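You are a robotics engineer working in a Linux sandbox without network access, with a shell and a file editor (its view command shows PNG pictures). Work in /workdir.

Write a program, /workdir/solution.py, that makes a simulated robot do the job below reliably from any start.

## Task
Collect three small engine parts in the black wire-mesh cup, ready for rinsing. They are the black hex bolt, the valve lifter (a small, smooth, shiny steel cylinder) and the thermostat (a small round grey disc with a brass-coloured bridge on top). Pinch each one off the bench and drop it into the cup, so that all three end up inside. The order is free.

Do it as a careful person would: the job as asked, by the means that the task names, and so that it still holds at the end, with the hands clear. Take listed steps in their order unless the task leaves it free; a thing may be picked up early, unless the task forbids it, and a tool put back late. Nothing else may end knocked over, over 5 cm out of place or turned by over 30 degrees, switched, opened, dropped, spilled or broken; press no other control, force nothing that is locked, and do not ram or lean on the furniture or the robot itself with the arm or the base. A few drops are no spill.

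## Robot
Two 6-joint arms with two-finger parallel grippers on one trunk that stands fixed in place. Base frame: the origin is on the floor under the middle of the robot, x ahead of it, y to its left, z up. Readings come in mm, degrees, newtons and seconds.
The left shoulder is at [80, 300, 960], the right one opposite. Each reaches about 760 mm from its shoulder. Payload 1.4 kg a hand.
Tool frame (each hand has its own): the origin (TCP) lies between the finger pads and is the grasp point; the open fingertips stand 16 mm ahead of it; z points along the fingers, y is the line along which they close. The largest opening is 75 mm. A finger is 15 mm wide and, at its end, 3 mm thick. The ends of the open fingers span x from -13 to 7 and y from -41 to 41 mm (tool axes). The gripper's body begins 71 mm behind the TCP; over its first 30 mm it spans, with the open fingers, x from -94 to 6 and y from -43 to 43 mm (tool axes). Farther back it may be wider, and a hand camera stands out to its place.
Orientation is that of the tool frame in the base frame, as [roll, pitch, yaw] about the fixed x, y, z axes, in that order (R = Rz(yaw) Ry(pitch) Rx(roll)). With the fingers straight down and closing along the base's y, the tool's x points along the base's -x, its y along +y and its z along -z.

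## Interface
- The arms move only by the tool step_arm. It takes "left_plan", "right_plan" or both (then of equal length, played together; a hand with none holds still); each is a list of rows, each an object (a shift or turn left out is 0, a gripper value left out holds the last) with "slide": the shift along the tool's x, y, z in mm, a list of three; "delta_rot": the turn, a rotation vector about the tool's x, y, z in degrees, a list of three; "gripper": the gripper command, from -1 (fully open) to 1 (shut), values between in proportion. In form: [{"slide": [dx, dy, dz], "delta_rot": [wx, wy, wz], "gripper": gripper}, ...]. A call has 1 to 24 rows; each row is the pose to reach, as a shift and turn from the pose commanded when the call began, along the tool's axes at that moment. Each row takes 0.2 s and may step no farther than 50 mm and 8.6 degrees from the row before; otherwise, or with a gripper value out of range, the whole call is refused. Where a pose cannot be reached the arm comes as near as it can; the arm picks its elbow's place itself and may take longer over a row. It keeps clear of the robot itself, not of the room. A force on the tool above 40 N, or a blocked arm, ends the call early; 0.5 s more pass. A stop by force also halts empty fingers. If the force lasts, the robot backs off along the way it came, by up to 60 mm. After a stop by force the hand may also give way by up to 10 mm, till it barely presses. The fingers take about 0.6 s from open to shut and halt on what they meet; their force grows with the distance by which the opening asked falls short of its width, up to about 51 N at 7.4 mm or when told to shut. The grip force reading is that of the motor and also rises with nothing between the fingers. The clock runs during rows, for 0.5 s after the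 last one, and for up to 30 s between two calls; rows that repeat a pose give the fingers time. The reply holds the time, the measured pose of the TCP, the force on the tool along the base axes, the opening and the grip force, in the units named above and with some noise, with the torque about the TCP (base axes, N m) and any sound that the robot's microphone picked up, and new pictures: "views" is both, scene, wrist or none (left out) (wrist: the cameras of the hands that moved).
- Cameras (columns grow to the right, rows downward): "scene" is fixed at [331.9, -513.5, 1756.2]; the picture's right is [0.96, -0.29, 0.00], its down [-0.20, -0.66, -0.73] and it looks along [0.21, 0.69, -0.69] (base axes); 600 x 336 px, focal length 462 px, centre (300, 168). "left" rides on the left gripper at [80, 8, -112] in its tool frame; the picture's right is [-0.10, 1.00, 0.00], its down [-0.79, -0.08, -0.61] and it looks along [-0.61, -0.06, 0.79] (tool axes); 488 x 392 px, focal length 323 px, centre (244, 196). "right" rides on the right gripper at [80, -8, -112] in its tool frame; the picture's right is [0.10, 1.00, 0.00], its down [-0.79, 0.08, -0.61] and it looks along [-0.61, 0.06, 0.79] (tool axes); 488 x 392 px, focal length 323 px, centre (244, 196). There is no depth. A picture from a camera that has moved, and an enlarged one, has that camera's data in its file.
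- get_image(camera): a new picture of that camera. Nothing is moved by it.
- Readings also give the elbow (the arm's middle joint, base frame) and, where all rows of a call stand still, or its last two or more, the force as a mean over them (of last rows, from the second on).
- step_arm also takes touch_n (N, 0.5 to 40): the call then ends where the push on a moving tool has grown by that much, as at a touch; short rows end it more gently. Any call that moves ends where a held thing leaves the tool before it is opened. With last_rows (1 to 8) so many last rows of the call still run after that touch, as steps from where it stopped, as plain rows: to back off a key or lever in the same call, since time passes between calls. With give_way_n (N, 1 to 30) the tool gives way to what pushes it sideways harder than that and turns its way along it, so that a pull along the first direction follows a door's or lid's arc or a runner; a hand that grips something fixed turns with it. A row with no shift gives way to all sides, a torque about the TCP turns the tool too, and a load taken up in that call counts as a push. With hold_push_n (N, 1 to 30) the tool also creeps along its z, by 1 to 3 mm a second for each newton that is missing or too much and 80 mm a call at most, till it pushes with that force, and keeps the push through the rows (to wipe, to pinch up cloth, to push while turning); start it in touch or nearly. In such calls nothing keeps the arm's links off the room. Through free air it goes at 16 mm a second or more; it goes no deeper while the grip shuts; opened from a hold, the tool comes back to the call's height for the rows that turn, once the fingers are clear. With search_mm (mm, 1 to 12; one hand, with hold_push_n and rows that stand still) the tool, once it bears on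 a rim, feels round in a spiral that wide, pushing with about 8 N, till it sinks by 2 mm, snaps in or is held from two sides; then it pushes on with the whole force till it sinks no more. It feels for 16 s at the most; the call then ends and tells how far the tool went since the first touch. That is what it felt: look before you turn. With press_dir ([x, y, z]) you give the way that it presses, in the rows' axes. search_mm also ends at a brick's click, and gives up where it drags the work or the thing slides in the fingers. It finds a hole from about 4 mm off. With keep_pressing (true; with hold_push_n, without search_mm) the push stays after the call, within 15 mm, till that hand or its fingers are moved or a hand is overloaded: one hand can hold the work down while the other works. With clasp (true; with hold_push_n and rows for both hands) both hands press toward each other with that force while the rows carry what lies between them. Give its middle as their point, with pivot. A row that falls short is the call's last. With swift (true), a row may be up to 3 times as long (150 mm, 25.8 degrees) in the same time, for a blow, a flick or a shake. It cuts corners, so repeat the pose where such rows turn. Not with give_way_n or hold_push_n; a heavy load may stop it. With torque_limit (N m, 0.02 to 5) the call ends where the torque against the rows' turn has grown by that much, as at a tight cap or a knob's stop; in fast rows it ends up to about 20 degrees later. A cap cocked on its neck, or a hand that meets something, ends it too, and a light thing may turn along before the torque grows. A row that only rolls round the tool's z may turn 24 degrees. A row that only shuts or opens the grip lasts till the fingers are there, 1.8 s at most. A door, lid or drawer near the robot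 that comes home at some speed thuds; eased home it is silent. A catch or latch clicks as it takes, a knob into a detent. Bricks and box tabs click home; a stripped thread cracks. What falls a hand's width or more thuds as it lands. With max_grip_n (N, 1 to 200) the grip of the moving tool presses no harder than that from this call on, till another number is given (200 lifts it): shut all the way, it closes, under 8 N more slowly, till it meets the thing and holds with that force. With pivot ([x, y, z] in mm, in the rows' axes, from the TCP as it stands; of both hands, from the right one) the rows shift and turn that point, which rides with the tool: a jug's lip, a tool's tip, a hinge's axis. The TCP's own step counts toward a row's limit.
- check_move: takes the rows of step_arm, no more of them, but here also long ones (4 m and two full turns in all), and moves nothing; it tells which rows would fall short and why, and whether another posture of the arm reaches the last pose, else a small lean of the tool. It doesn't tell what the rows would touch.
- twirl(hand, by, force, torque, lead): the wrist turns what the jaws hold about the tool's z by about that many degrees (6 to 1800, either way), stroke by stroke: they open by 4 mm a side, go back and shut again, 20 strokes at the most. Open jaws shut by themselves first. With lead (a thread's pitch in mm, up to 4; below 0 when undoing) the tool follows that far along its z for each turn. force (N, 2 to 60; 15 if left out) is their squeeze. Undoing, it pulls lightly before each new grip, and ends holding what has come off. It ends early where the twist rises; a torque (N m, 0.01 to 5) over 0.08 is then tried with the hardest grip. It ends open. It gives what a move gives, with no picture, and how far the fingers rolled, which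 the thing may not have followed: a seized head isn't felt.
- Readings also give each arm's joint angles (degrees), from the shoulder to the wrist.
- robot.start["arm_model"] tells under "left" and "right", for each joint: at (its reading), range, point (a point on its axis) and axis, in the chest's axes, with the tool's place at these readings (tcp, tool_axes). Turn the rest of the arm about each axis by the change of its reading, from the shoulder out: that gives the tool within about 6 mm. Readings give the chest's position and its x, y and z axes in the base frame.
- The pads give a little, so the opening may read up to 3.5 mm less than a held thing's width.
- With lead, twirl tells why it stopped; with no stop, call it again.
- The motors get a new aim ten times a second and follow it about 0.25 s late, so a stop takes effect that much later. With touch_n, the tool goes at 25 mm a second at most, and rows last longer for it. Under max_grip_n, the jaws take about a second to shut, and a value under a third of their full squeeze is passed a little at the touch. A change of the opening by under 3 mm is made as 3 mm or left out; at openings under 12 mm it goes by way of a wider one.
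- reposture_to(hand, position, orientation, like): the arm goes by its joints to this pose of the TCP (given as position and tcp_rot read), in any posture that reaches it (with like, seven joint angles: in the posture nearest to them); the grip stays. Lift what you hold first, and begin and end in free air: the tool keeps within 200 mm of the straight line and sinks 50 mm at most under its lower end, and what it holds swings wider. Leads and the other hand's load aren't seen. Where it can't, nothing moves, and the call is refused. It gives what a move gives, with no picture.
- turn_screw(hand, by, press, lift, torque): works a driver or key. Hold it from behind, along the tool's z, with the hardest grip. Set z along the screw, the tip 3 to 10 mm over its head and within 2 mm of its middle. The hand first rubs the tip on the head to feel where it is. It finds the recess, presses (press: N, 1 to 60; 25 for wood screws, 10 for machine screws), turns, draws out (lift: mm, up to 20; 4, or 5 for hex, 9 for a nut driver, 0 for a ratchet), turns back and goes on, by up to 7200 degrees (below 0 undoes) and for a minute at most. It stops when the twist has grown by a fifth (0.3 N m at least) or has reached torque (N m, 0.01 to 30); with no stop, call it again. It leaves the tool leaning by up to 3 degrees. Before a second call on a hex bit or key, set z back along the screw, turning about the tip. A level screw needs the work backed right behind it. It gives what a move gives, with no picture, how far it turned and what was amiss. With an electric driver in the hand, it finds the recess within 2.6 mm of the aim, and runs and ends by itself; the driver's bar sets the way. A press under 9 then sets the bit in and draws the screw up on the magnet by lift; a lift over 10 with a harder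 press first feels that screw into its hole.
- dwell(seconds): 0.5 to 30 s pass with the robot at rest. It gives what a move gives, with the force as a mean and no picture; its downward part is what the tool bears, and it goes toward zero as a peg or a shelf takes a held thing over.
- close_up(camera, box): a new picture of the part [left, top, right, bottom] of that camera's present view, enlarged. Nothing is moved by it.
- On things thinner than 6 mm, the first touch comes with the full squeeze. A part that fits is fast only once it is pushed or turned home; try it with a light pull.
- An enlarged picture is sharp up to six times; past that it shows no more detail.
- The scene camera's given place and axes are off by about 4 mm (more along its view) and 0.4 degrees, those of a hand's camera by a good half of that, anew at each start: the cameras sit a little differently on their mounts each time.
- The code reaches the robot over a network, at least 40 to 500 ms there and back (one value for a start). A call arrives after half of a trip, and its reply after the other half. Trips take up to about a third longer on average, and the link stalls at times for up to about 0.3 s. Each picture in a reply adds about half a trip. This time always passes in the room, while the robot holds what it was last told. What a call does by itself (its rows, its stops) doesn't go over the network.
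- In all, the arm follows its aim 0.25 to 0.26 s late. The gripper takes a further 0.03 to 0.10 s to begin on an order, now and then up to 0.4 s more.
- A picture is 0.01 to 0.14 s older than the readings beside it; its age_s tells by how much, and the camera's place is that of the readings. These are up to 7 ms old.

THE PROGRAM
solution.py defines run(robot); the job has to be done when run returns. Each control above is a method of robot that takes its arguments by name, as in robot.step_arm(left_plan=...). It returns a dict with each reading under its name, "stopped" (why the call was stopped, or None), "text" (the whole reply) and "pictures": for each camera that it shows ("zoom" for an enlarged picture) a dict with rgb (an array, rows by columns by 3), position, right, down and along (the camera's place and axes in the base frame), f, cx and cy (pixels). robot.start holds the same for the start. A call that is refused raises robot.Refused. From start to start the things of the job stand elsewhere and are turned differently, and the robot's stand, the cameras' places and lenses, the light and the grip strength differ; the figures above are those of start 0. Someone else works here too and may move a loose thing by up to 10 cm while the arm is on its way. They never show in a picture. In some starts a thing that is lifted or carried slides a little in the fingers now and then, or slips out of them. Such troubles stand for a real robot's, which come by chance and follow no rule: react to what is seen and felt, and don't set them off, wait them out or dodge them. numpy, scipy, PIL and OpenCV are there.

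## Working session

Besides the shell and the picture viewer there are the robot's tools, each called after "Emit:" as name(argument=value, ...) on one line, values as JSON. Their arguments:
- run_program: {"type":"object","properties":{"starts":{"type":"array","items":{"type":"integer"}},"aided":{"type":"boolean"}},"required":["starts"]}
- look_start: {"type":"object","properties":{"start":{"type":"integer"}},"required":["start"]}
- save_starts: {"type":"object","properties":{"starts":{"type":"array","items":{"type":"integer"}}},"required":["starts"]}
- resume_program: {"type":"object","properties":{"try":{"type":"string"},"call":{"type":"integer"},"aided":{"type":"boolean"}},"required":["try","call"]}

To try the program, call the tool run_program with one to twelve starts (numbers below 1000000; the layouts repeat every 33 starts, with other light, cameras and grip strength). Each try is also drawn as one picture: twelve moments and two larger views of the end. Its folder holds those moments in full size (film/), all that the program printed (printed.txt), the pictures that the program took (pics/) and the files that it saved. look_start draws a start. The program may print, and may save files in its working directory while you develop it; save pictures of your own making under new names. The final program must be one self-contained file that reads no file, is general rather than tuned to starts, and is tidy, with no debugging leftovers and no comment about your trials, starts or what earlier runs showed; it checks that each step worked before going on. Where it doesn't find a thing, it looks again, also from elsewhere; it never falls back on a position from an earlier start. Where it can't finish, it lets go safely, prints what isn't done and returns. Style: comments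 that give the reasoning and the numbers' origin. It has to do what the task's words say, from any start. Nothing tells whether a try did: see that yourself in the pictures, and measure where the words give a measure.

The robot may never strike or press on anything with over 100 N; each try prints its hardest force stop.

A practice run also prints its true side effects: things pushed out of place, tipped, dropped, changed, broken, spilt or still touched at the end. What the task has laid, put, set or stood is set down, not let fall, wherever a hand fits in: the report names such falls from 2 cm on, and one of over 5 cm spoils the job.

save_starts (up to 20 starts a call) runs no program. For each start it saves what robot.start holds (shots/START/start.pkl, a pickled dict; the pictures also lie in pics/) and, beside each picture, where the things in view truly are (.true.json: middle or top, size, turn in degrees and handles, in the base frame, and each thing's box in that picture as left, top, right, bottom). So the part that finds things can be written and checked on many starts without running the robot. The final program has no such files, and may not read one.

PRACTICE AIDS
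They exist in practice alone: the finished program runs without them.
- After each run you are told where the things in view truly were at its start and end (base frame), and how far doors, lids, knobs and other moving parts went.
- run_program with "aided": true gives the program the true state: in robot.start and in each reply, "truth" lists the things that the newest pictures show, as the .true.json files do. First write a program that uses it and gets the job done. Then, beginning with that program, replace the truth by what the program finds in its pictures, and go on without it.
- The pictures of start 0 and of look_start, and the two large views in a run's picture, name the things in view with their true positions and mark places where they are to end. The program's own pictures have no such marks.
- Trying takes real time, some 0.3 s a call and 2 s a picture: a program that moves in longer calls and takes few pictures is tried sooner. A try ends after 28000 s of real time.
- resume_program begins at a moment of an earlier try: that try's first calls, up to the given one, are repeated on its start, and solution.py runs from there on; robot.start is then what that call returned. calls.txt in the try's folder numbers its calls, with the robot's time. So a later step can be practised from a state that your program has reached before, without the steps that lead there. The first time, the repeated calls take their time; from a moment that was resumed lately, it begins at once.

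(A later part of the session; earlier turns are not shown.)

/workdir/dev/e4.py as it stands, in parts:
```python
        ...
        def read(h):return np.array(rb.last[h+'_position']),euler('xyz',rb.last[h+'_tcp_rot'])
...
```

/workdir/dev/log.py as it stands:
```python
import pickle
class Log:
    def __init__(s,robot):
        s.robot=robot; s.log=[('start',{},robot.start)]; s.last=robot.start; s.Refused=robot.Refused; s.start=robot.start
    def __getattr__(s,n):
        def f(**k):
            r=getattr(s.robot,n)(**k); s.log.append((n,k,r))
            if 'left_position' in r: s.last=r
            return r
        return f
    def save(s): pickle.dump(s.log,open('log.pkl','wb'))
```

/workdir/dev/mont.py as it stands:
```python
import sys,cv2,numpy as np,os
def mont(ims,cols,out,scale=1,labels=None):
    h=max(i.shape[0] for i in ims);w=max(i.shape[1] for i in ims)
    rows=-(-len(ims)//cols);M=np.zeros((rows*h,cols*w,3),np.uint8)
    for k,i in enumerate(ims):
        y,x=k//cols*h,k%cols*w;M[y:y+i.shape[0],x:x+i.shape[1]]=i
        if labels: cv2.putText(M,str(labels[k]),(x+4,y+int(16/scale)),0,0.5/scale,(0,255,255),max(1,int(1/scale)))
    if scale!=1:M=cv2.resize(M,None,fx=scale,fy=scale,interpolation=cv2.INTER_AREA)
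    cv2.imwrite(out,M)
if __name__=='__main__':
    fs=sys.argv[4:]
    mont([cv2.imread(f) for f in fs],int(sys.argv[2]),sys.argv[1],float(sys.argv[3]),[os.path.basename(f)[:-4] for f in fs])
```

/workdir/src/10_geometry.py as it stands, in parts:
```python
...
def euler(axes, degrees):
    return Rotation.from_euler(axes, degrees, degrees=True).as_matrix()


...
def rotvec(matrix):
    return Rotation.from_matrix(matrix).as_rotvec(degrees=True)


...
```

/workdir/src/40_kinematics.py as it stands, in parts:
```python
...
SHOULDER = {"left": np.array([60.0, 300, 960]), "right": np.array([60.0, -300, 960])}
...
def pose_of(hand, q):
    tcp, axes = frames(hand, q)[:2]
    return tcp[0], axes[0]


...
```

```bash
cd /workdir && cat > dev/t9.py <<'E'
exec(open('dev/lib.py').read())
np.set_printoptions(precision=2)
D=[d for d in pickle.load(open('dev/err.pkl','rb')) if d[5]>=3]
keys=sorted(set((d[0],d[1]) for d in D))
def jac(h,q):
    p,R=pose_of(h,q);C=[]
    for e in np.eye(6):
        p2,R2=pose_of(h,q+.01*e);C.append(np.r_[p2-p,rotvec(R2@R.T)]/.01)
    C+=[np.r_[e,0,0,0] for e in np.eye(3)]+[np.r_[e,0,0,0] for e in R.T]+[np.r_[np.radians(np.cross(e,p-SHOULDER[h])),e] for e in np.eye(3)[:2]]+[np.r_[0,0,0,e] for e in R.T]
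    A=euler('z',q[0]);C+=[np.r_[e,0,0,0] for e in A.T[:2]]
    return np.array(C).T
base=[.7,1.2,1.2,2,2,2]
for nm,sd in(('joints',base+[0]*13),('+base',base+[6]*3+[0]*10),('+tool',base+[0]*3+[6]*3+[0]*7),('+tilt',base+[0]*6+[.6]*2+[0]*5),('+toolrot',base+[0]*8+[2]*3+[0]*2),('+radial',base+[0]*11+[6,6]),('all',base+[6]*6+[.6]*2+[2]*3+[6,6])):
    Rs=[];X=[]
    for k in keys:
        d=[x for x in D if x[:2]==k];W=np.tile([.5]*3+[4]*3,len(d));J=np.vstack([jac(k[1],x[2]) for x in d])*sd;y=np.concatenate([np.r_[x[3],x[4]] for x in d]);w=W
        for _ in range(5):
            x=np.linalg.solve((J*w[:,None]**2).T@J+np.eye(len(sd)),J.T@(w*w*y));r=y-J@x;w=W/np.sqrt(1+(r*W/2)**2)
        X.append(x*sd);Rs+=[np.r_[a[:3]@euler('z',b[2][0]),a[3:]@euler('z',b[2][0])] for a,b in zip(r.reshape(-1,6),d)]
    print(nm.ljust(9),np.mean(np.abs(Rs),0),'mean',np.mean(X,0)[np.array(sd)>0],'sd',np.std(X,0)[np.array(sd)>0])
E
python3 dev/t9.py
```

```text
joints    [1.43 2.71 1.62 0.22 0.22 0.14] mean [ 0.09  0.3  -0.49  0.94  0.06  0.16] sd [0.52 1.58 1.56 1.81 1.62 1.76]
+base     [0.98 1.05 1.13 0.19 0.16 0.13] mean [-0.01  0.37 -0.07  0.48  0.09  0.09 -0.89  0.3   2.21] sd [0.41 0.28 0.34 1.61 1.55 1.8  8.6  2.3  2.33]
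+tool     [0.94 1.33 1.2  0.2  0.18 0.13] mean [ 0.    0.42 -0.32  0.65  0.09  0.08  0.44  0.26 -1.59] sd [0.4  0.69 0.74 1.66 1.57 1.8  5.43 1.8  3.91]
+tilt     [1.38 2.42 1.54 0.13 0.16 0.13] mean [ 0.08  0.58 -0.48  0.92  0.15  0.21 -0.1  -0.4 ] sd [0.47 1.39 1.54 1.82 1.5  1.84 0.32 0.44]
+toolrot  [1.31 2.57 1.57 0.16 0.13 0.12] mean [ 0.14  0.42 -0.67  1.11  0.04  0.32 -0.07 -0.21 -0.1 ] sd [0.56 1.39 1.36 1.65 1.56 1.39 0.38 0.41 1.07]
+radial   [1.41 2.43 1.14 0.19 0.16 0.13] mean [ 0.02  0.07 -0.21  0.93  0.09  0.11  1.16  0.72] sd [0.46 0.47 0.32 1.74 1.53 1.77 6.17 4.85]
all       [0.55 0.7  0.68 0.09 0.09 0.11] mean [-0.09  0.49  0.04  0.52  0.02  0.05  0.01  0.13  1.06 -0.26  0.79 -1.12 -0.   -0.34 -0.16 -0.08 -0.02  0.42  0.48] sd [0.33 0.26 0.27 1.51 1.53 0.97 5.48 2.02 1.42 2.15 1.21 2.75 0.31 0.26 0.29 0.16 0.92 1.49 1.06]
```

```bash
cd /workdir && ls && wc -l src/* dev/* && cat dev/build.sh && cat src/10_geometry.py src/20_shapes.py src/25_kinds.py
```

```text
dev
pics
runs
shots
solution.py
src
start0
       45 src/10_geometry.py
       62 src/20_shapes.py
      101 src/25_kinds.py
      217 src/30_vision.py
      121 src/40_kinematics.py
      153 src/45_arm.py
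      147 src/50_planner.py
      113 src/55_world.py
      289 src/60_job.py
      171 dev/a.png
     7628 dev/b.png
       59 dev/base.py
        3 dev/build.sh
       29 dev/e1.py
       43 dev/e2.py
       33 dev/e3.py
       54 dev/e4.py
       10 dev/e5.py
      405 dev/err.pkl
       78 dev/fitlib.py
       20 dev/fr.py
       48 dev/hook.py
       17 dev/kin0.py
       36 dev/lib.py
       11 dev/log.py
       12 dev/mont.py
       14 dev/ov.py
    12526 dev/ov0.png
    12619 dev/ov12.png
     1667 dev/ov18.png
     6058 dev/ov6.png
      113 dev/search_g.pkl
      253 dev/search_h.pkl
       86 dev/search_s.pkl
       20 dev/t1.py
       14 dev/t10.py
       20 dev/t11.py
       15 dev/t12.py
       14 dev/t13.py
        7 dev/t14.py
       15 dev/t15.py
       12 dev/t16.py
       15 dev/t17.py
       12 dev/t2.py
       10 dev/t3.py
       62 dev/t4.py
        7 dev/t5.py
       12 dev/t6.py
       33 dev/t7.py
       13 dev/t8.py
       20 dev/t9.py
        8 dev/top.py
   161244 dev/views.pkl
   204794 total
cd /workdir
if [ "$1" = final ]; then cat src/*.py > solution.py; else cat src/*.py dev/log.py dev/hook.py > solution.py; fi
python3 -c "import solution"
import itertools
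from collections import namedtuple

import cv2
import numpy as np
from scipy.optimize import least_squares
from scipy.spatial.transform import Rotation

UP = np.array([0.0, 0.0, 1.0])


class Setback(Exception):
    """A step did not work. The job takes stock and goes on from what is true now."""


def euler(axes, degrees):
    return Rotation.from_euler(axes, degrees, degrees=True).as_matrix()


def turn(rotvec):
    return Rotation.from_rotvec(rotvec, degrees=True).as_matrix()


def rotvec(matrix):
    return Rotation.from_matrix(matrix).as_rotvec(degrees=True)


def unit(v):
    return v / (np.linalg.norm(v, axis=-1, keepdims=True) + 1e-12)


def into(origin, axes):
    """The motion (rotation, shift) that expresses base coordinates in the frame at this pose."""
    return axes.T, -origin @ axes


def bearing(v):
    return np.degrees(np.arctan2(v[..., 1], v[..., 0]))


def grid(*axes):
    """Every combination of the given values, one to a row."""
    return np.stack(np.meshgrid(*axes, indexing="ij"), -1).reshape(-1, len(axes)).astype(float)


# -------------------------------------------------------------------- shapes
# Light and colour cast vary and steel mirrors its surroundings, so things are
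# recognised by their outlines. An edge sample is a row of 13 numbers: its
# place, its direction, the normals of its two faces, and whether it is sharp.


def circle(radius, z, corners=32):
    a = (np.arange(corners) + 0.5) * 2 * np.pi / corners
    return np.c_[radius * np.cos(a), radius * np.sin(a), np.full(corners, z)]


def prism(low, high, spacing=2.5, solid=True):
    """The convex piece between two polygons, as (edge samples, planes of its faces)."""
    n = len(low)
    on = np.vstack([low, low[0], high[0]])
    normals = unit(np.vstack([np.cross(np.roll(low, -1, 0) - low, high - low),
                              np.cross(*np.diff(low[:3], axis=0)), np.cross(*np.diff(high[:3], axis=0))]))
    normals *= np.sign(((on - (low + high).mean(0) / 2) * normals).sum(1))[:, None]
    samples = []
    for i in range(n):
        j = (i + 1) % n
        for a, b, other, sharp in ((low[i], low[j], n, True), (high[i], high[j], n + 1, True),
                                   (low[j], high[j], j, n <= 6)):
            count = max(1, round(np.linalg.norm(b - a) / spacing))
            samples += [np.r_[a + (b - a) * s, unit(b - a), normals[i], normals[other], sharp]
                        for s in (np.arange(count) + 0.5) / count]
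    return np.array(samples), np.c_[normals, (normals * on).sum(1)] if solid else None


def cylinder(radius, z0, z1, corners=32, **how):
    return prism(circle(radius, z0, corners), circle(radius, z1, corners), **how)


def mark(radius, centre, normal=UP, count=24):
    """A circle on a face, such as the mouth of a hole."""
    axes = Rotation.align_vectors([normal], [UP])[0].as_matrix()
    spokes, normals = circle(1, 0, count) @ axes.T, np.tile(normal, (count, 1))
    return np.c_[centre + radius * spokes, np.cross(normal, spokes), normals, normals, np.ones(count)], None


class Shape:
    def __init__(self, *pieces):
        self.samples = np.vstack([samples for samples, _ in pieces])
        self.piece = np.repeat(np.arange(len(pieces)), [len(samples) for samples, _ in pieces])
        self.solids = [planes for _, planes in pieces if planes is not None]

    def visible(self, eye):
        """The edge samples seen from a point, and weights: silhouettes show more surely than creases."""
        s = self.samples
        first, second = (((eye - s[:, :3]) * s[:, k:k + 3]).sum(1) > 0 for k in (6, 9))
        index = np.flatnonzero((first != second) | (first & (s[:, 12] > 0)))
        for planes in self.solids:
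            # Clip the sight lines by the piece, shrunk so that it hides none of its own edges.
            near = s[index, :3] @ planes[:, :3].T - planes[:, 3] + 0.2
            far = planes[:, :3] @ eye - planes[:, 3] + 0.2
            crossing = near / (near - far + 1e-12)
            enter = np.where(near > 0, np.where(far > 0, 9, crossing), 0).max(1)
            leave = np.where((far > 0) & (near <= 0), crossing, 1).min(1)
            index = index[enter >= leave]
        return index, np.where(first != second, 1.0, 0.5)[index]


def thermostat_shape():
    """A disc on a stub, under a bridge of two 5 x 3 mm bars that rise 14.4 mm over 20.4 mm."""
    section = np.array([[-0.8, -2.5, -1.2], [-0.8, 2.5, -1.2], [0.8, 2.5, 1.2], [0.8, -2.5, 1.2]])
    bars = [prism((section + [20.4, 0, 1.8]) * [side, 1, 1], section * [0, 1, 1.47] + 16.2 * UP) for side in (-1, 1)]
    return Shape(cylinder(13, -18.5, -1), cylinder(26.2, -1.5, 1.5), *bars)


def gear_shape():
    tooth = np.array([[39.5, -4.4, -12], [44.5, -2, -12], [44.5, 2, -12], [39.5, 4.4, -12]])
    feet = tooth @ euler("z", np.arange(0, 360, 20)[:, None])
    teeth = np.vstack([prism(foot, foot + 14 * UP, spacing=5)[0] for foot in feet])
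    return Shape((teeth[np.hypot(teeth[:, 0], teeth[:, 1]) > 40], cylinder(39, -12, 2)[1]),
                 cylinder(22, 1.9, 11, spacing=4), mark(14, 12 * UP))


def pump_shape():
    spout = [circle(17.5, x, 16) @ euler("y", 90).T - 21 * UP for x in (55, 132)]
    return Shape(cylinder(70, -45, -39, spacing=7), cylinder(56, -39, -20, spacing=10),
                 prism(circle(56, -20), circle(22, 23), spacing=8), cylinder(36, 41, 45.7, spacing=4),
                 prism(*spout, spacing=4))


def head_shape():
    """One end of the cylinder head: x runs out of its end face, -y out of its chambers."""
    foot = np.array([[60.0, -55, -95], [60, 55, -95], [-420, 55, -95], [-420, -55, -95]])
    samples, planes = prism(foot, foot + 190 * UP, spacing=8)
    return Shape((samples[samples[:, 0] > -70], planes), mark(14, [60, 0, -33], [1, 0, 0], 12),
                 mark(21, [-15, 0, 97]), mark(44, [-15, -55, 0], [0, -1, 0], 70))


# A rest is one way to lie: the tilt of the thing's axis, the height of its
# origin over the bench, and the spins about that axis and the headings to try.
# They are spaced so that none leaves the outline more than about 2 mm out.
Rest = namedtuple("Rest", "tilt height spins headings", defaults=([0], [0]))
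# The usual rest comes first. `pixel` is the mm to a pixel at which the thing is
# sought. `sure` is the support that tells it from look-alikes; it is lower for
# things whose edges are faint. `width` is a part's width in the fingers.
# `blocks` is the room that a larger thing takes up: (offset along its heading,
# half length, half width, rounding, top over its origin). All sizes are
# measured on the things, in mm.
Kind = namedtuple("Kind", "shape rests pixel sure width blocks", defaults=[None, None])
ALL_ROUND = range(0, 360, 10)
KINDS = {
    "cup": Kind(Shape(cylinder(40.3, -49, -41, 48, solid=False, spacing=5),
                      cylinder(40.6, 41.8, 47.7, 48, solid=False, spacing=5)),
                [Rest(0, 49)], 1.5, 0.52, blocks=[(0, 0, 0, 41, 49)]),
    # With its end facing away, the head shows only lines that any edge would match.
    "head": Kind(head_shape(), [Rest(0, 95, [0], range(44, 317, 8))], 3.5, 0.62, blocks=[(-180, 240, 55, 0, 97)]),
    "pump": Kind(pump_shape(), [Rest(0, 45, [0], range(0, 360, 8))], 2.8, 0.43,
                 blocks=[(0, 0, 0, 84, -39), (0, 0, 0, 56, -5), (0, 0, 0, 44, 49), (90, 45, 19, 0, -2)]),
    "gear": Kind(gear_shape(), [Rest(0, 12, range(0, 20, 3))], 1.2, 0.42,
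                 blocks=[(0, 0, 0, 44, 2), (0, 0, 0, 22, 12)]),
    "thermostat": Kind(thermostat_shape(),
                       [Rest(0, 18.5, range(0, 180, 15)), Rest(52, 21.6, [0, 45, 90, 135], ALL_ROUND),
                        Rest(146, 15.9, [90], ALL_ROUND)], 1.3, 0.56, width=52),
    "bolt": Kind(Shape(cylinder(10.5, -33.8, -26.8, 6), cylinder(5.5, -27, 33.6, 16)),
                 [Rest(93.5, 7.5, [0], ALL_ROUND), Rest(0, 34, [0, 20, 40])], 1.5, 0.66, width=12),
    "lifter": Kind(Shape(cylinder(10.5, -24, -4.5), cylinder(9.6, -4.5, 6.5), cylinder(10.5, 6.5, 24),
                         mark(7.6, 24 * UP)),
                   [Rest(0, 24), Rest(90, 10.5, [0], ALL_ROUND), Rest(180, 24)], 0.9, 0.47, width=21),
}
PARTS = ("lifter", "bolt", "thermostat")


class Thing:
    """A thing of one of the kinds, in one of its rests, at a pose."""

    def __init__(self, name, rest, place, axes, score=0.0):
        self.name, self.rest, self.place, self.axes, self.score = name, rest, place, axes, score
        self.kind = KINDS[name]

    def moved(self, rotation, shift):
        return Thing(self.name, self.rest, rotation @ self.place + shift, rotation @ self.axes, self.score)

    def tilt_to(self, direction, degrees):
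        """Turn the thing the shortest way until its axis makes this angle with a direction."""
        excess = np.degrees(np.arccos(np.clip(self.axes[:, 2] @ direction, -1, 1))) - degrees
        self.axes = turn(excess * unit(np.cross(self.axes[:, 2], direction))) @ self.axes

    def outline(self, eye):
        """Points, directions, weights and piece numbers of the edges seen from a point."""
        index, weights = self.kind.shape.visible((eye - self.place) @ self.axes)
        s = self.kind.shape.samples[index]
        return s[:, :3] @ self.axes.T + self.place, s[:, 3:6] @ self.axes.T, weights, self.kind.shape.piece[index]

    def points(self):
        """Points on its surface, about 6 mm apart."""
        local = self.kind.shape.samples[:, :3]
        return local[np.unique(np.rint(local / 6), axis=0, return_index=True)[1]] @ self.axes.T + self.place

    def blocks(self):
        if self.kind.blocks:
            heading = self.axes[:2, 0]
            return [(*(self.place[:2] + offset * heading), bearing(heading), *foot, self.place[2] + top)
                    for offset, *foot, top in self.kind.blocks]
        points = self.points()
        centre, size, yaw = cv2.minAreaRect(points[:, :2].astype(np.float32))
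        rounding = min(size) / 3
        return [(*centre, yaw, *(np.array(size) / 2 - rounding), rounding, points[:, 2].max())]
```

```bash
cd /workdir && cat src/30_vision.py src/40_kinematics.py
```

```text
# -------------------------------------------------------------------- vision

# Pictures are compared in log brightness, where an edge is as strong in shade
# as in light. Grain gives slopes of about 0.004 a pixel; from three times
# that an edge counts, and a stronger one counts little more.
EDGE_SLOPE = 0.012


class View:
    """A picture with its camera. The rows of `axes` are the picture's right, down and along."""

    def __init__(self, picture):
        self.rgb = np.ascontiguousarray(picture["rgb"])
        self.eye = np.array(picture["position"], float)
        self.axes = Rotation.from_matrix([picture[k] for k in ("right", "down", "along")]).as_matrix()
        self.focal = float(picture["f"])
        self.centre = np.array([picture["cx"], picture["cy"]]) - 0.5  # to array indices
        lifted = self.rgb.astype(np.float32) + 20  # keeps the grain of black parts from counting
        self.log, self.smooth = np.log(lifted), cv2.GaussianBlur(lifted, (0, 0), 0.7)
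        self.edges = edge_field(self.log)
        self.clear = np.ones(self.rgb.shape[:2], np.float32)  # 0 where the hand is in the way

    def move(self, rotation, shift):
        self.eye, self.axes = rotation @ self.eye + shift, self.axes @ rotation.T

    def cover(self, points):
        corners = cv2.convexHull(np.clip(self.project(points), -3e4, 3e4).astype(np.int32))
        cv2.fillConvexPoly(self.clear, corners, 0)

    def project(self, points):
        local = (points - self.eye) @ self.axes.T
        return self.centre + self.focal * local[..., :2] / np.maximum(local[..., 2:], 1e-3)

    def rays(self, pixels):
        flat = (np.atleast_2d(pixels) - self.centre) / self.focal
        return unit(np.c_[flat, np.ones(len(flat))] @ self.axes)

    def scale(self, point):
        """Pixels to a mm at a point."""
        return self.focal / np.linalg.norm(point - self.eye)

    def sees(self, points):
        return sample(self.clear, self.project(np.atleast_2d(points)), cv2.BORDER_CONSTANT) > 0.99


def sample(image, pixels, border=cv2.BORDER_REPLICATE):
    if not pixels.size:
        return np.zeros(pixels.shape[:-1] + image.shape[2:])
    maps = np.clip(pixels, -1e4, 1e4).astype(np.float32).reshape(len(pixels), -1, 2)
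    values = cv2.remap(image, maps, None, cv2.INTER_LINEAR, borderMode=border)
    return values.reshape(pixels.shape[:-1] + image.shape[2:])


def edge_field(log):
    """Each pixel's edge as (cos, sin) of twice its angle, so that clutter sums to nothing."""
    smooth = cv2.GaussianBlur(log, (0, 0), 0.9)
    gx, gy = (cv2.Sobel(smooth, cv2.CV_32F, dx, 1 - dx, scale=1 / 8) for dx in (1, 0))
    xx, yy, xy = ((a * b) @ np.full(3, 1 / 3, np.float32) for a, b in ((gx, gx), (gy, gy), (gx, gy)))
    return np.dstack([xx - yy, 2 * xy]) / (xx + yy + np.float32(EDGE_SLOPE ** 2))[..., None]


def doubled(normals):
    return np.c_[normals[:, 0] ** 2 - normals[:, 1] ** 2, 2 * normals[:, 0] * normals[:, 1]]


def drawn(project, points, directions):
    """Where edge samples fall in a picture, and their normals there."""
    pixels = project(points)
    return pixels, unit(project(points + 0.1 * directions) - pixels)[:, ::-1] * [1, -1]


def search(view, name, rest, level, wanted, keep=5):
    """The best matches for a thing lying on a level, at places where wanted(place, slack) holds.

    The picture is cut into cells of 6 degrees, each redrawn as if looked at
    squarely. All cells at one slope then share their templates, and scale
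    varies by only a few per cent within a cell.
    """
    kind, height, cell = KINDS[name], rest.height, 6.0
    poses = euler("zyz", grid(rest.spins, [rest.tilt], rest.headings))
    radius = int(1.15 * np.linalg.norm(kind.shape.samples[:, :3], axis=1).max() / kind.pixel) + 2
    matches = []
    for slope in np.arange(9, 90, cell):
        distance = (view.eye[2] - level - height) / np.sin(np.radians(slope))
        if distance < 60 + 1.5 * radius * kind.pixel:
            continue
        focal = distance / kind.pixel
        half = int(focal * np.radians(cell) * 0.55) + 2
        side = 2 * (half + radius) + 1
        ahead = (euler("y", slope) @ [[0, 0, 1], [-1, 0, 0], [0, -1, 0]]).T
        to_ray = np.array([[1, 0, -half - radius], [0, 1, -half - radius], [0, 0, focal]]) / focal
        to_pixel = np.array([[view.focal, 0, view.centre[0]], [0, view.focal, view.centre[1]], [0, 0, 1]])
        templates = None
        count = int(360 / cell * np.cos(np.radians(slope - cell / 2))) + 1
        for swing in euler("z", np.arange(count)[:, None] * 360 / count):
            axes = ahead @ swing.T
            probes = view.eye + (grid([-half, 0, half], [-half, 0, half], [focal]) * kind.pixel) @ axes
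            if not (wanted(probes[4], 1.3 * half * kind.pixel / np.sin(np.radians(slope)))
                    and view.sees(probes).any()):
                continue
            if templates is None:
                templates = [template(Thing(name, rest, distance * UP, ahead @ p), focal, radius) for p in poses]
                source = cv2.GaussianBlur(view.log, (0, 0), 0.01 + 0.4 * max(view.focal / focal - 1, 0))
            patch, clear = (cv2.warpPerspective(image, to_pixel @ view.axes @ axes.T @ to_ray, (side, side),
                                                flags=cv2.INTER_LINEAR | cv2.WARP_INVERSE_MAP, borderMode=border)
                            for image, border in ((source, cv2.BORDER_REPLICATE), (view.clear, cv2.BORDER_CONSTANT)))
            field = edge_field(patch) * clear[..., None]
            peaks = [cv2.minMaxLoc(cv2.matchTemplate(field, t, cv2.TM_CCORR)) for t in templates]
            best = int(np.argmax([peak[1] for peak in peaks]))
            _, score, _, (u, v) = peaks[best]
            ray = axes.T @ to_ray @ [u + radius, v + radius, 1]
            place = view.eye + ray * (level + height - view.eye[2]) / ray[2]
            if wanted(place, 0):
                matches.append(Thing(name, rest, place, swing @ poses[best], score))
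    return distinct(matches)[:keep]


def template(thing, focal, radius):
    """The edge field of a thing that is given in a camera's own frame, on its axis."""
    points, directions, weights, _ = thing.outline(np.zeros(3))
    pixels, normals = drawn(lambda p: focal * p[:, :2] / p[:, 2:], points, directions)
    u, v = np.clip(np.rint(pixels).astype(int) + radius, 0, 2 * radius).T
    field = np.zeros((2 * radius + 1, 2 * radius + 1, 2), np.float32)
    np.add.at(field, (v, u), doubled(normals) * weights[:, None] / weights.sum())
    return field


def distinct(things):
    """Best first, without those that are only a poorer match of the same thing."""
    kept = []
    for thing in sorted(things, key=lambda t: -t.score):
        if all(np.linalg.norm(thing.place - other.place) > 8 for other in kept):
            kept.append(thing)
    return kept


def track(view, thing, reach):
    """The thing, swung about the camera by up to `reach` mm to where its outline matches best."""
    shrink = min(1.0, 1 / (thing.kind.pixel * view.scale(thing.place)))
    log, clear = (cv2.resize(image, None, fx=shrink, fy=shrink, interpolation=cv2.INTER_AREA)
                  for image in (view.log, view.clear))
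    points, directions, weights, _ = thing.outline(view.eye)
    pixels, normals = drawn(view.project, points, directions)
    span = int(reach * shrink * view.scale(thing.place)) + 1
    shifts = grid(*[range(-span, span + 1)] * 2)
    field = sample(edge_field(log) * clear[..., None], (pixels + 0.5) * shrink - 0.5 + shifts[:, None],
                   cv2.BORDER_CONSTANT)
    scores = field.reshape(len(shifts), -1) @ (doubled(normals) * weights[:, None]).ravel()
    origin = view.project(thing.place)
    rotation = turn(np.degrees(np.cross(*view.rays([origin, origin + shifts[scores.argmax()] / shrink]))))
    return thing.moved(rotation, view.eye - rotation @ view.eye)


def nearest_edges(view, pixels, normals, span):
    """How far along each normal the likeliest edge lies, within span pixels, and its strength."""
    steps = np.arange(-round(2 * span) - 2, round(2 * span) + 3) / 2
    lines = pixels[:, None] + normals[:, None] * steps[:, None]
    profile = sum(sample(view.smooth, lines + k * normals[:, None, ::-1] * [1, -1]) for k in (-1.5, 0, 1.5))
    profile /= profile.mean(1, keepdims=True)  # a logarithm would draw blurred edges to their dark side
    slope = np.sqrt(((profile[:, 2:] - profile[:, :-2]) ** 2).mean(2))
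    before, at, after, steps = slope[:, :-2], slope[:, 1:-1], slope[:, 2:], steps[2:-2]
    # Beside a strong edge, the ripples of its shadow are not to win by being nearer.
    floor = np.maximum(1.5 * EDGE_SLOPE, 0.4 * at.max(1, keepdims=True))
    strength = at ** 2 / (at ** 2 + floor ** 2) * ((at >= before) & (at > after))
    best = np.arange(len(pixels)), np.argmax(strength * np.exp(-(steps / span) ** 2), 1)
    vertex = 0.25 * (before - after)[best] / ((before - 2 * at + after)[best] - 1e-9)
    return steps[best[1]] + np.clip(vertex, -0.5, 0.5), strength[best]


def align(view, thing, tilt):
    """The thing with its outline laid on the picture's edges.

    A match from search or track is out by about 15 mm in depth and 10 degrees
    in heading and spin, and by `tilt` degrees from the upright.
    """
    axis = thing.axes[:, 2]
    doubt = np.diag([15.0, 15, 15, tilt, tilt, 10]) ** 2
    doubt[3:, 3:] += 10 ** 2 * np.outer(axis, axis)
    prior, x = np.linalg.inv(doubt), np.zeros(6)
    widest = 3 * max(1, thing.kind.pixel * view.scale(thing.place))
    for span in np.geomspace(widest, max(1.5, widest / 4), 8):
        points, directions, weights, _ = thing.outline(view.eye)
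        pixels, normals = drawn(view.project, points, directions)
        offsets, strength = nearest_edges(view, pixels, normals, span)
        weights = weights * strength * view.sees(points)
        nudges = [*np.eye(3), *(np.radians(np.cross(a, points - thing.place)) for a in np.eye(3))]
        slopes = np.stack([((view.project(points + 0.01 * n) - pixels) * normals).sum(1) / 0.01 for n in nudges], 1)
        step = np.zeros(6)
        for scale in (span, span / 2, span / 3, span / 3):
            w = weights / (1 + ((offsets - slopes @ step) / scale) ** 2)
            step = np.linalg.solve(slopes.T @ (slopes * w[:, None]) + prior, slopes.T @ (w * offsets) - prior @ x)
        x += step
        thing = Thing(thing.name, thing.rest, thing.place + step[:3], turn(step[3:]) @ thing.axes)
    return thing


def support(view, thing, share):
    """How well the picture bears a thing out, from 0 to 1: the share of its edges in place and in line.

    Look-alikes match in one piece only (a stud has no head, a bearing no
    bridge), so the weakest piece makes up a third of the figure. What lies
    outside the picture or behind the hand is left out, as long as `share` remains.
    """
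    points, directions, weights, pieces = thing.outline(view.eye)
    pixels, normals = drawn(view.project, points, directions)
    offsets, strength = nearest_edges(view, pixels, normals, 3)
    in_line = (sample(view.edges, pixels) * doubled(normals)).sum(1)
    # The shapes leave out chamfers and the thread, about 0.5 mm.
    slack = np.hypot(0.8, 0.4 * thing.kind.pixel * view.scale(thing.place))
    shown = weights * view.sees(points)
    found = shown * ((abs(offsets) < slack) & (strength > 0.1) & (in_line > 0.25))
    whole = found.sum() / max(shown.sum(), share * weights.sum(), 20)
    # A piece of which only a few samples show is taken to be like the whole.
    by_piece = (np.bincount(pieces, found) + 3 * whole) / (np.bincount(pieces, shown) + 3)
    return (2 * whole + by_piece.min(initial=whole)) / 3


# ---------------------------------------------------------------- kinematics
# A posture is six angles: swing about the upright, shoulder, elbow, wrist
# pitch, wrist yaw and roll. Lengths and ranges are those of arm_model, which
# is the same for both arms but for signs.

SHOULDER = {"left": np.array([60.0, 300, 960]), "right": np.array([60.0, -300, 960])}
SHOULDER_OFFSET, UPPER_ARM, WRIST_LINK = 20.0, 264.0, 74.0
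FOREARM, FOREARM_CRANK = np.hypot(245, 60), np.degrees(np.arctan2(60, 245))
WRIST_TO_TCP = np.array([44.0, 0, 166.3])
TOOL_LEVEL = euler("y", 90)  # fingers ahead, camera underneath
# The ranges less about 3 degrees, which the friction allowance may use up.
# The elbow stays 9 degrees short of straight, which costs 1.6 mm of reach.
LOWEST = np.array([-140, -85, FOREARM_CRANK + 9, -85, -85, -115])
HIGHEST = np.array([140, 115, 140, 85, 85, 115])


def frames(hand, q):
    """For postures q: the TCP, the tool's axes, and the elbow, wrist and wrist's axes."""
    q = np.atleast_2d(q)
    swing = euler("z", q[:, :1])
    slope = q[:, 1:2] + q[:, 2:3] - 90
    elbow = SHOULDER[hand] + swing @ [SHOULDER_OFFSET, 0, 0] + swing @ euler("y", q[:, 1:2]) @ [0, 0, UPPER_ARM]
    wrist = elbow + swing @ euler("y", slope - FOREARM_CRANK) @ [FOREARM, 0, 0]
    link = swing @ euler("y", slope + q[:, 3:4])
    axes = link @ euler("ZX", q[:, 4:6]) @ TOOL_LEVEL
    return wrist + link @ [WRIST_LINK, 0, 0] + axes @ WRIST_TO_TCP, axes, elbow, wrist, link


def pose_of(hand, q):
    tcp, axes = frames(hand, q)[:2]
    return tcp[0], axes[0]


def postures(hand, tcp, axes):
    """The elbow-up postures for these tool poses, and which of them the arm can take."""
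    axes = np.reshape(axes, (-1, 3, 3))
    centre = tcp - axes @ WRIST_TO_TCP - SHOULDER[hand]
    swing = bearing(centre)
    m = euler("z", -swing[:, None]) @ axes @ TOOL_LEVEL.T
    pitch = np.arctan2(-m[:, 2, 0], m[:, 0, 0])
    yaw = np.arcsin(np.clip(m[:, 1, 0], -1, 1))
    roll = np.arctan2(-m[:, 1, 2], m[:, 1, 1])
    out = np.hypot(centre[:, 0], centre[:, 1]) - SHOULDER_OFFSET - WRIST_LINK * np.cos(pitch)
    up = centre[:, 2] + WRIST_LINK * np.sin(pitch)
    span = np.hypot(out, up)

    def corner(a, b, opposite):
        return np.degrees(np.arccos(np.clip((a * a + b * b - opposite ** 2) / (2 * a * b), -1, 1)))

    shoulder = 90 - np.degrees(np.arctan2(up, out)) - corner(UPPER_ARM, span, FOREARM)
    elbow = 180 - corner(UPPER_ARM, FOREARM, span) + FOREARM_CRANK
    q = np.stack([swing, shoulder, elbow, np.degrees(pitch) - shoulder - elbow + 90,
                  np.degrees(yaw), np.degrees(roll)], 1)
    return q, ((q >= LOWEST) & (q <= HIGHEST)).all(1)


def tool_axes(heading, lean):
    """Tool axes with level jaws, the fingers leaning from straight down toward a heading."""
    return euler("ZY", np.stack(np.broadcast_arrays(heading, 180 - lean), -1))


def lean_of(axes):
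    return np.degrees(np.arccos(np.clip(-axes[2, 2], -1, 1)))


def backed_off(hand, q, distance):
    """The postures with the tool drawn back along its fingers, and which of them the arm can take."""
    tcp, axes = frames(hand, q)[:2]
    return postures(hand, tcp - distance * axes[:, :, 2], axes)


def raised(q, degrees):
    """Lifting at the shoulder works even at full stretch. A degree is about 12 mm over the bench."""
    return q - degrees * np.eye(6)[1]


def hand_balls(hand, opening):
    """The hand as balls (x, y, z, radius) in the tool frame, the fingers' first.

    The outline is from the gripper's given spans and from side and top views.
    """
    balls = []
    # Along a finger: z, x of its slanting back, and its thickness.
    for z, back, thick in ((14.5, -7, 3), (5, -15, 5), (-7, -26, 9), (-22, -40, 14),
                           (-38, -56, 20), (-58, -94, 30)):
        r = thick / 2
        for x in np.linspace(6 - r, back + r, 2 + int(-back / 22)):
            balls += [(x, side * (opening / 2 + r), z, r) for side in (-1, 1)]
    balls += [(x, y, -80, 10) for x, y in grid([-85, -58, -30, -3], [-34, -11, 11, 34])]
    balls += [(-82, 0, -102, 18)] + [(-44, 0, z, 31) for z in (-110, -140, -170)]
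    side = 9 * np.sign(SHOULDER[hand][1])
    balls += [(x, side, -121, 7) for x in (0, 20, 40, 60)] + [(88, side, -121, 16)]
    return np.array(balls, float)


def arm_balls(hand, q, tool_balls):
    """Centres (posture, ball, xyz) and radii of the hand, the wrist's motors and the forearm."""
    tcp, axes, elbow, wrist, link = frames(hand, q)
    centres = tcp[:, None] + tool_balls[:, :3] @ axes.transpose(0, 2, 1)
    links = [wrist + link @ [WRIST_LINK, 0, 62], wrist + link @ [30, 0, 20]]
    links += [wrist + (elbow - wrist) * s for s in (0, 0.2, 0.4, 0.7, 1)]
    return np.concatenate([centres, np.stack(links, 1)], 1), np.r_[tool_balls[:, 3], [42] * len(links)]


def distance_to(blocks, points):
    """Distance from points to the nearest block: an upright prism with a rounded oblong foot.

    A block is (x, y, yaw, half length, half width, rounding, z of its top).
    """
    nearest = np.full(points.shape[:-1], 1e3)
    for x, y, yaw, length, width, rounding, top in blocks:
        c, s = np.cos(np.radians(yaw)), np.sin(np.radians(yaw))
        dx, dy = points[..., 0] - x, points[..., 1] - y
        a, b = abs(c * dx + s * dy) - length, abs(c * dy - s * dx) - width
        flat = np.hypot(np.maximum(a, 0), np.maximum(b, 0)) + np.minimum(np.maximum(a, b), 0) - rounding
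        above = points[..., 2] - top
        gap = np.hypot(np.maximum(flat, 0), np.maximum(above, 0)) + np.minimum(np.maximum(flat, above), 0)
        nearest = np.minimum(nearest, gap)
    return nearest
```

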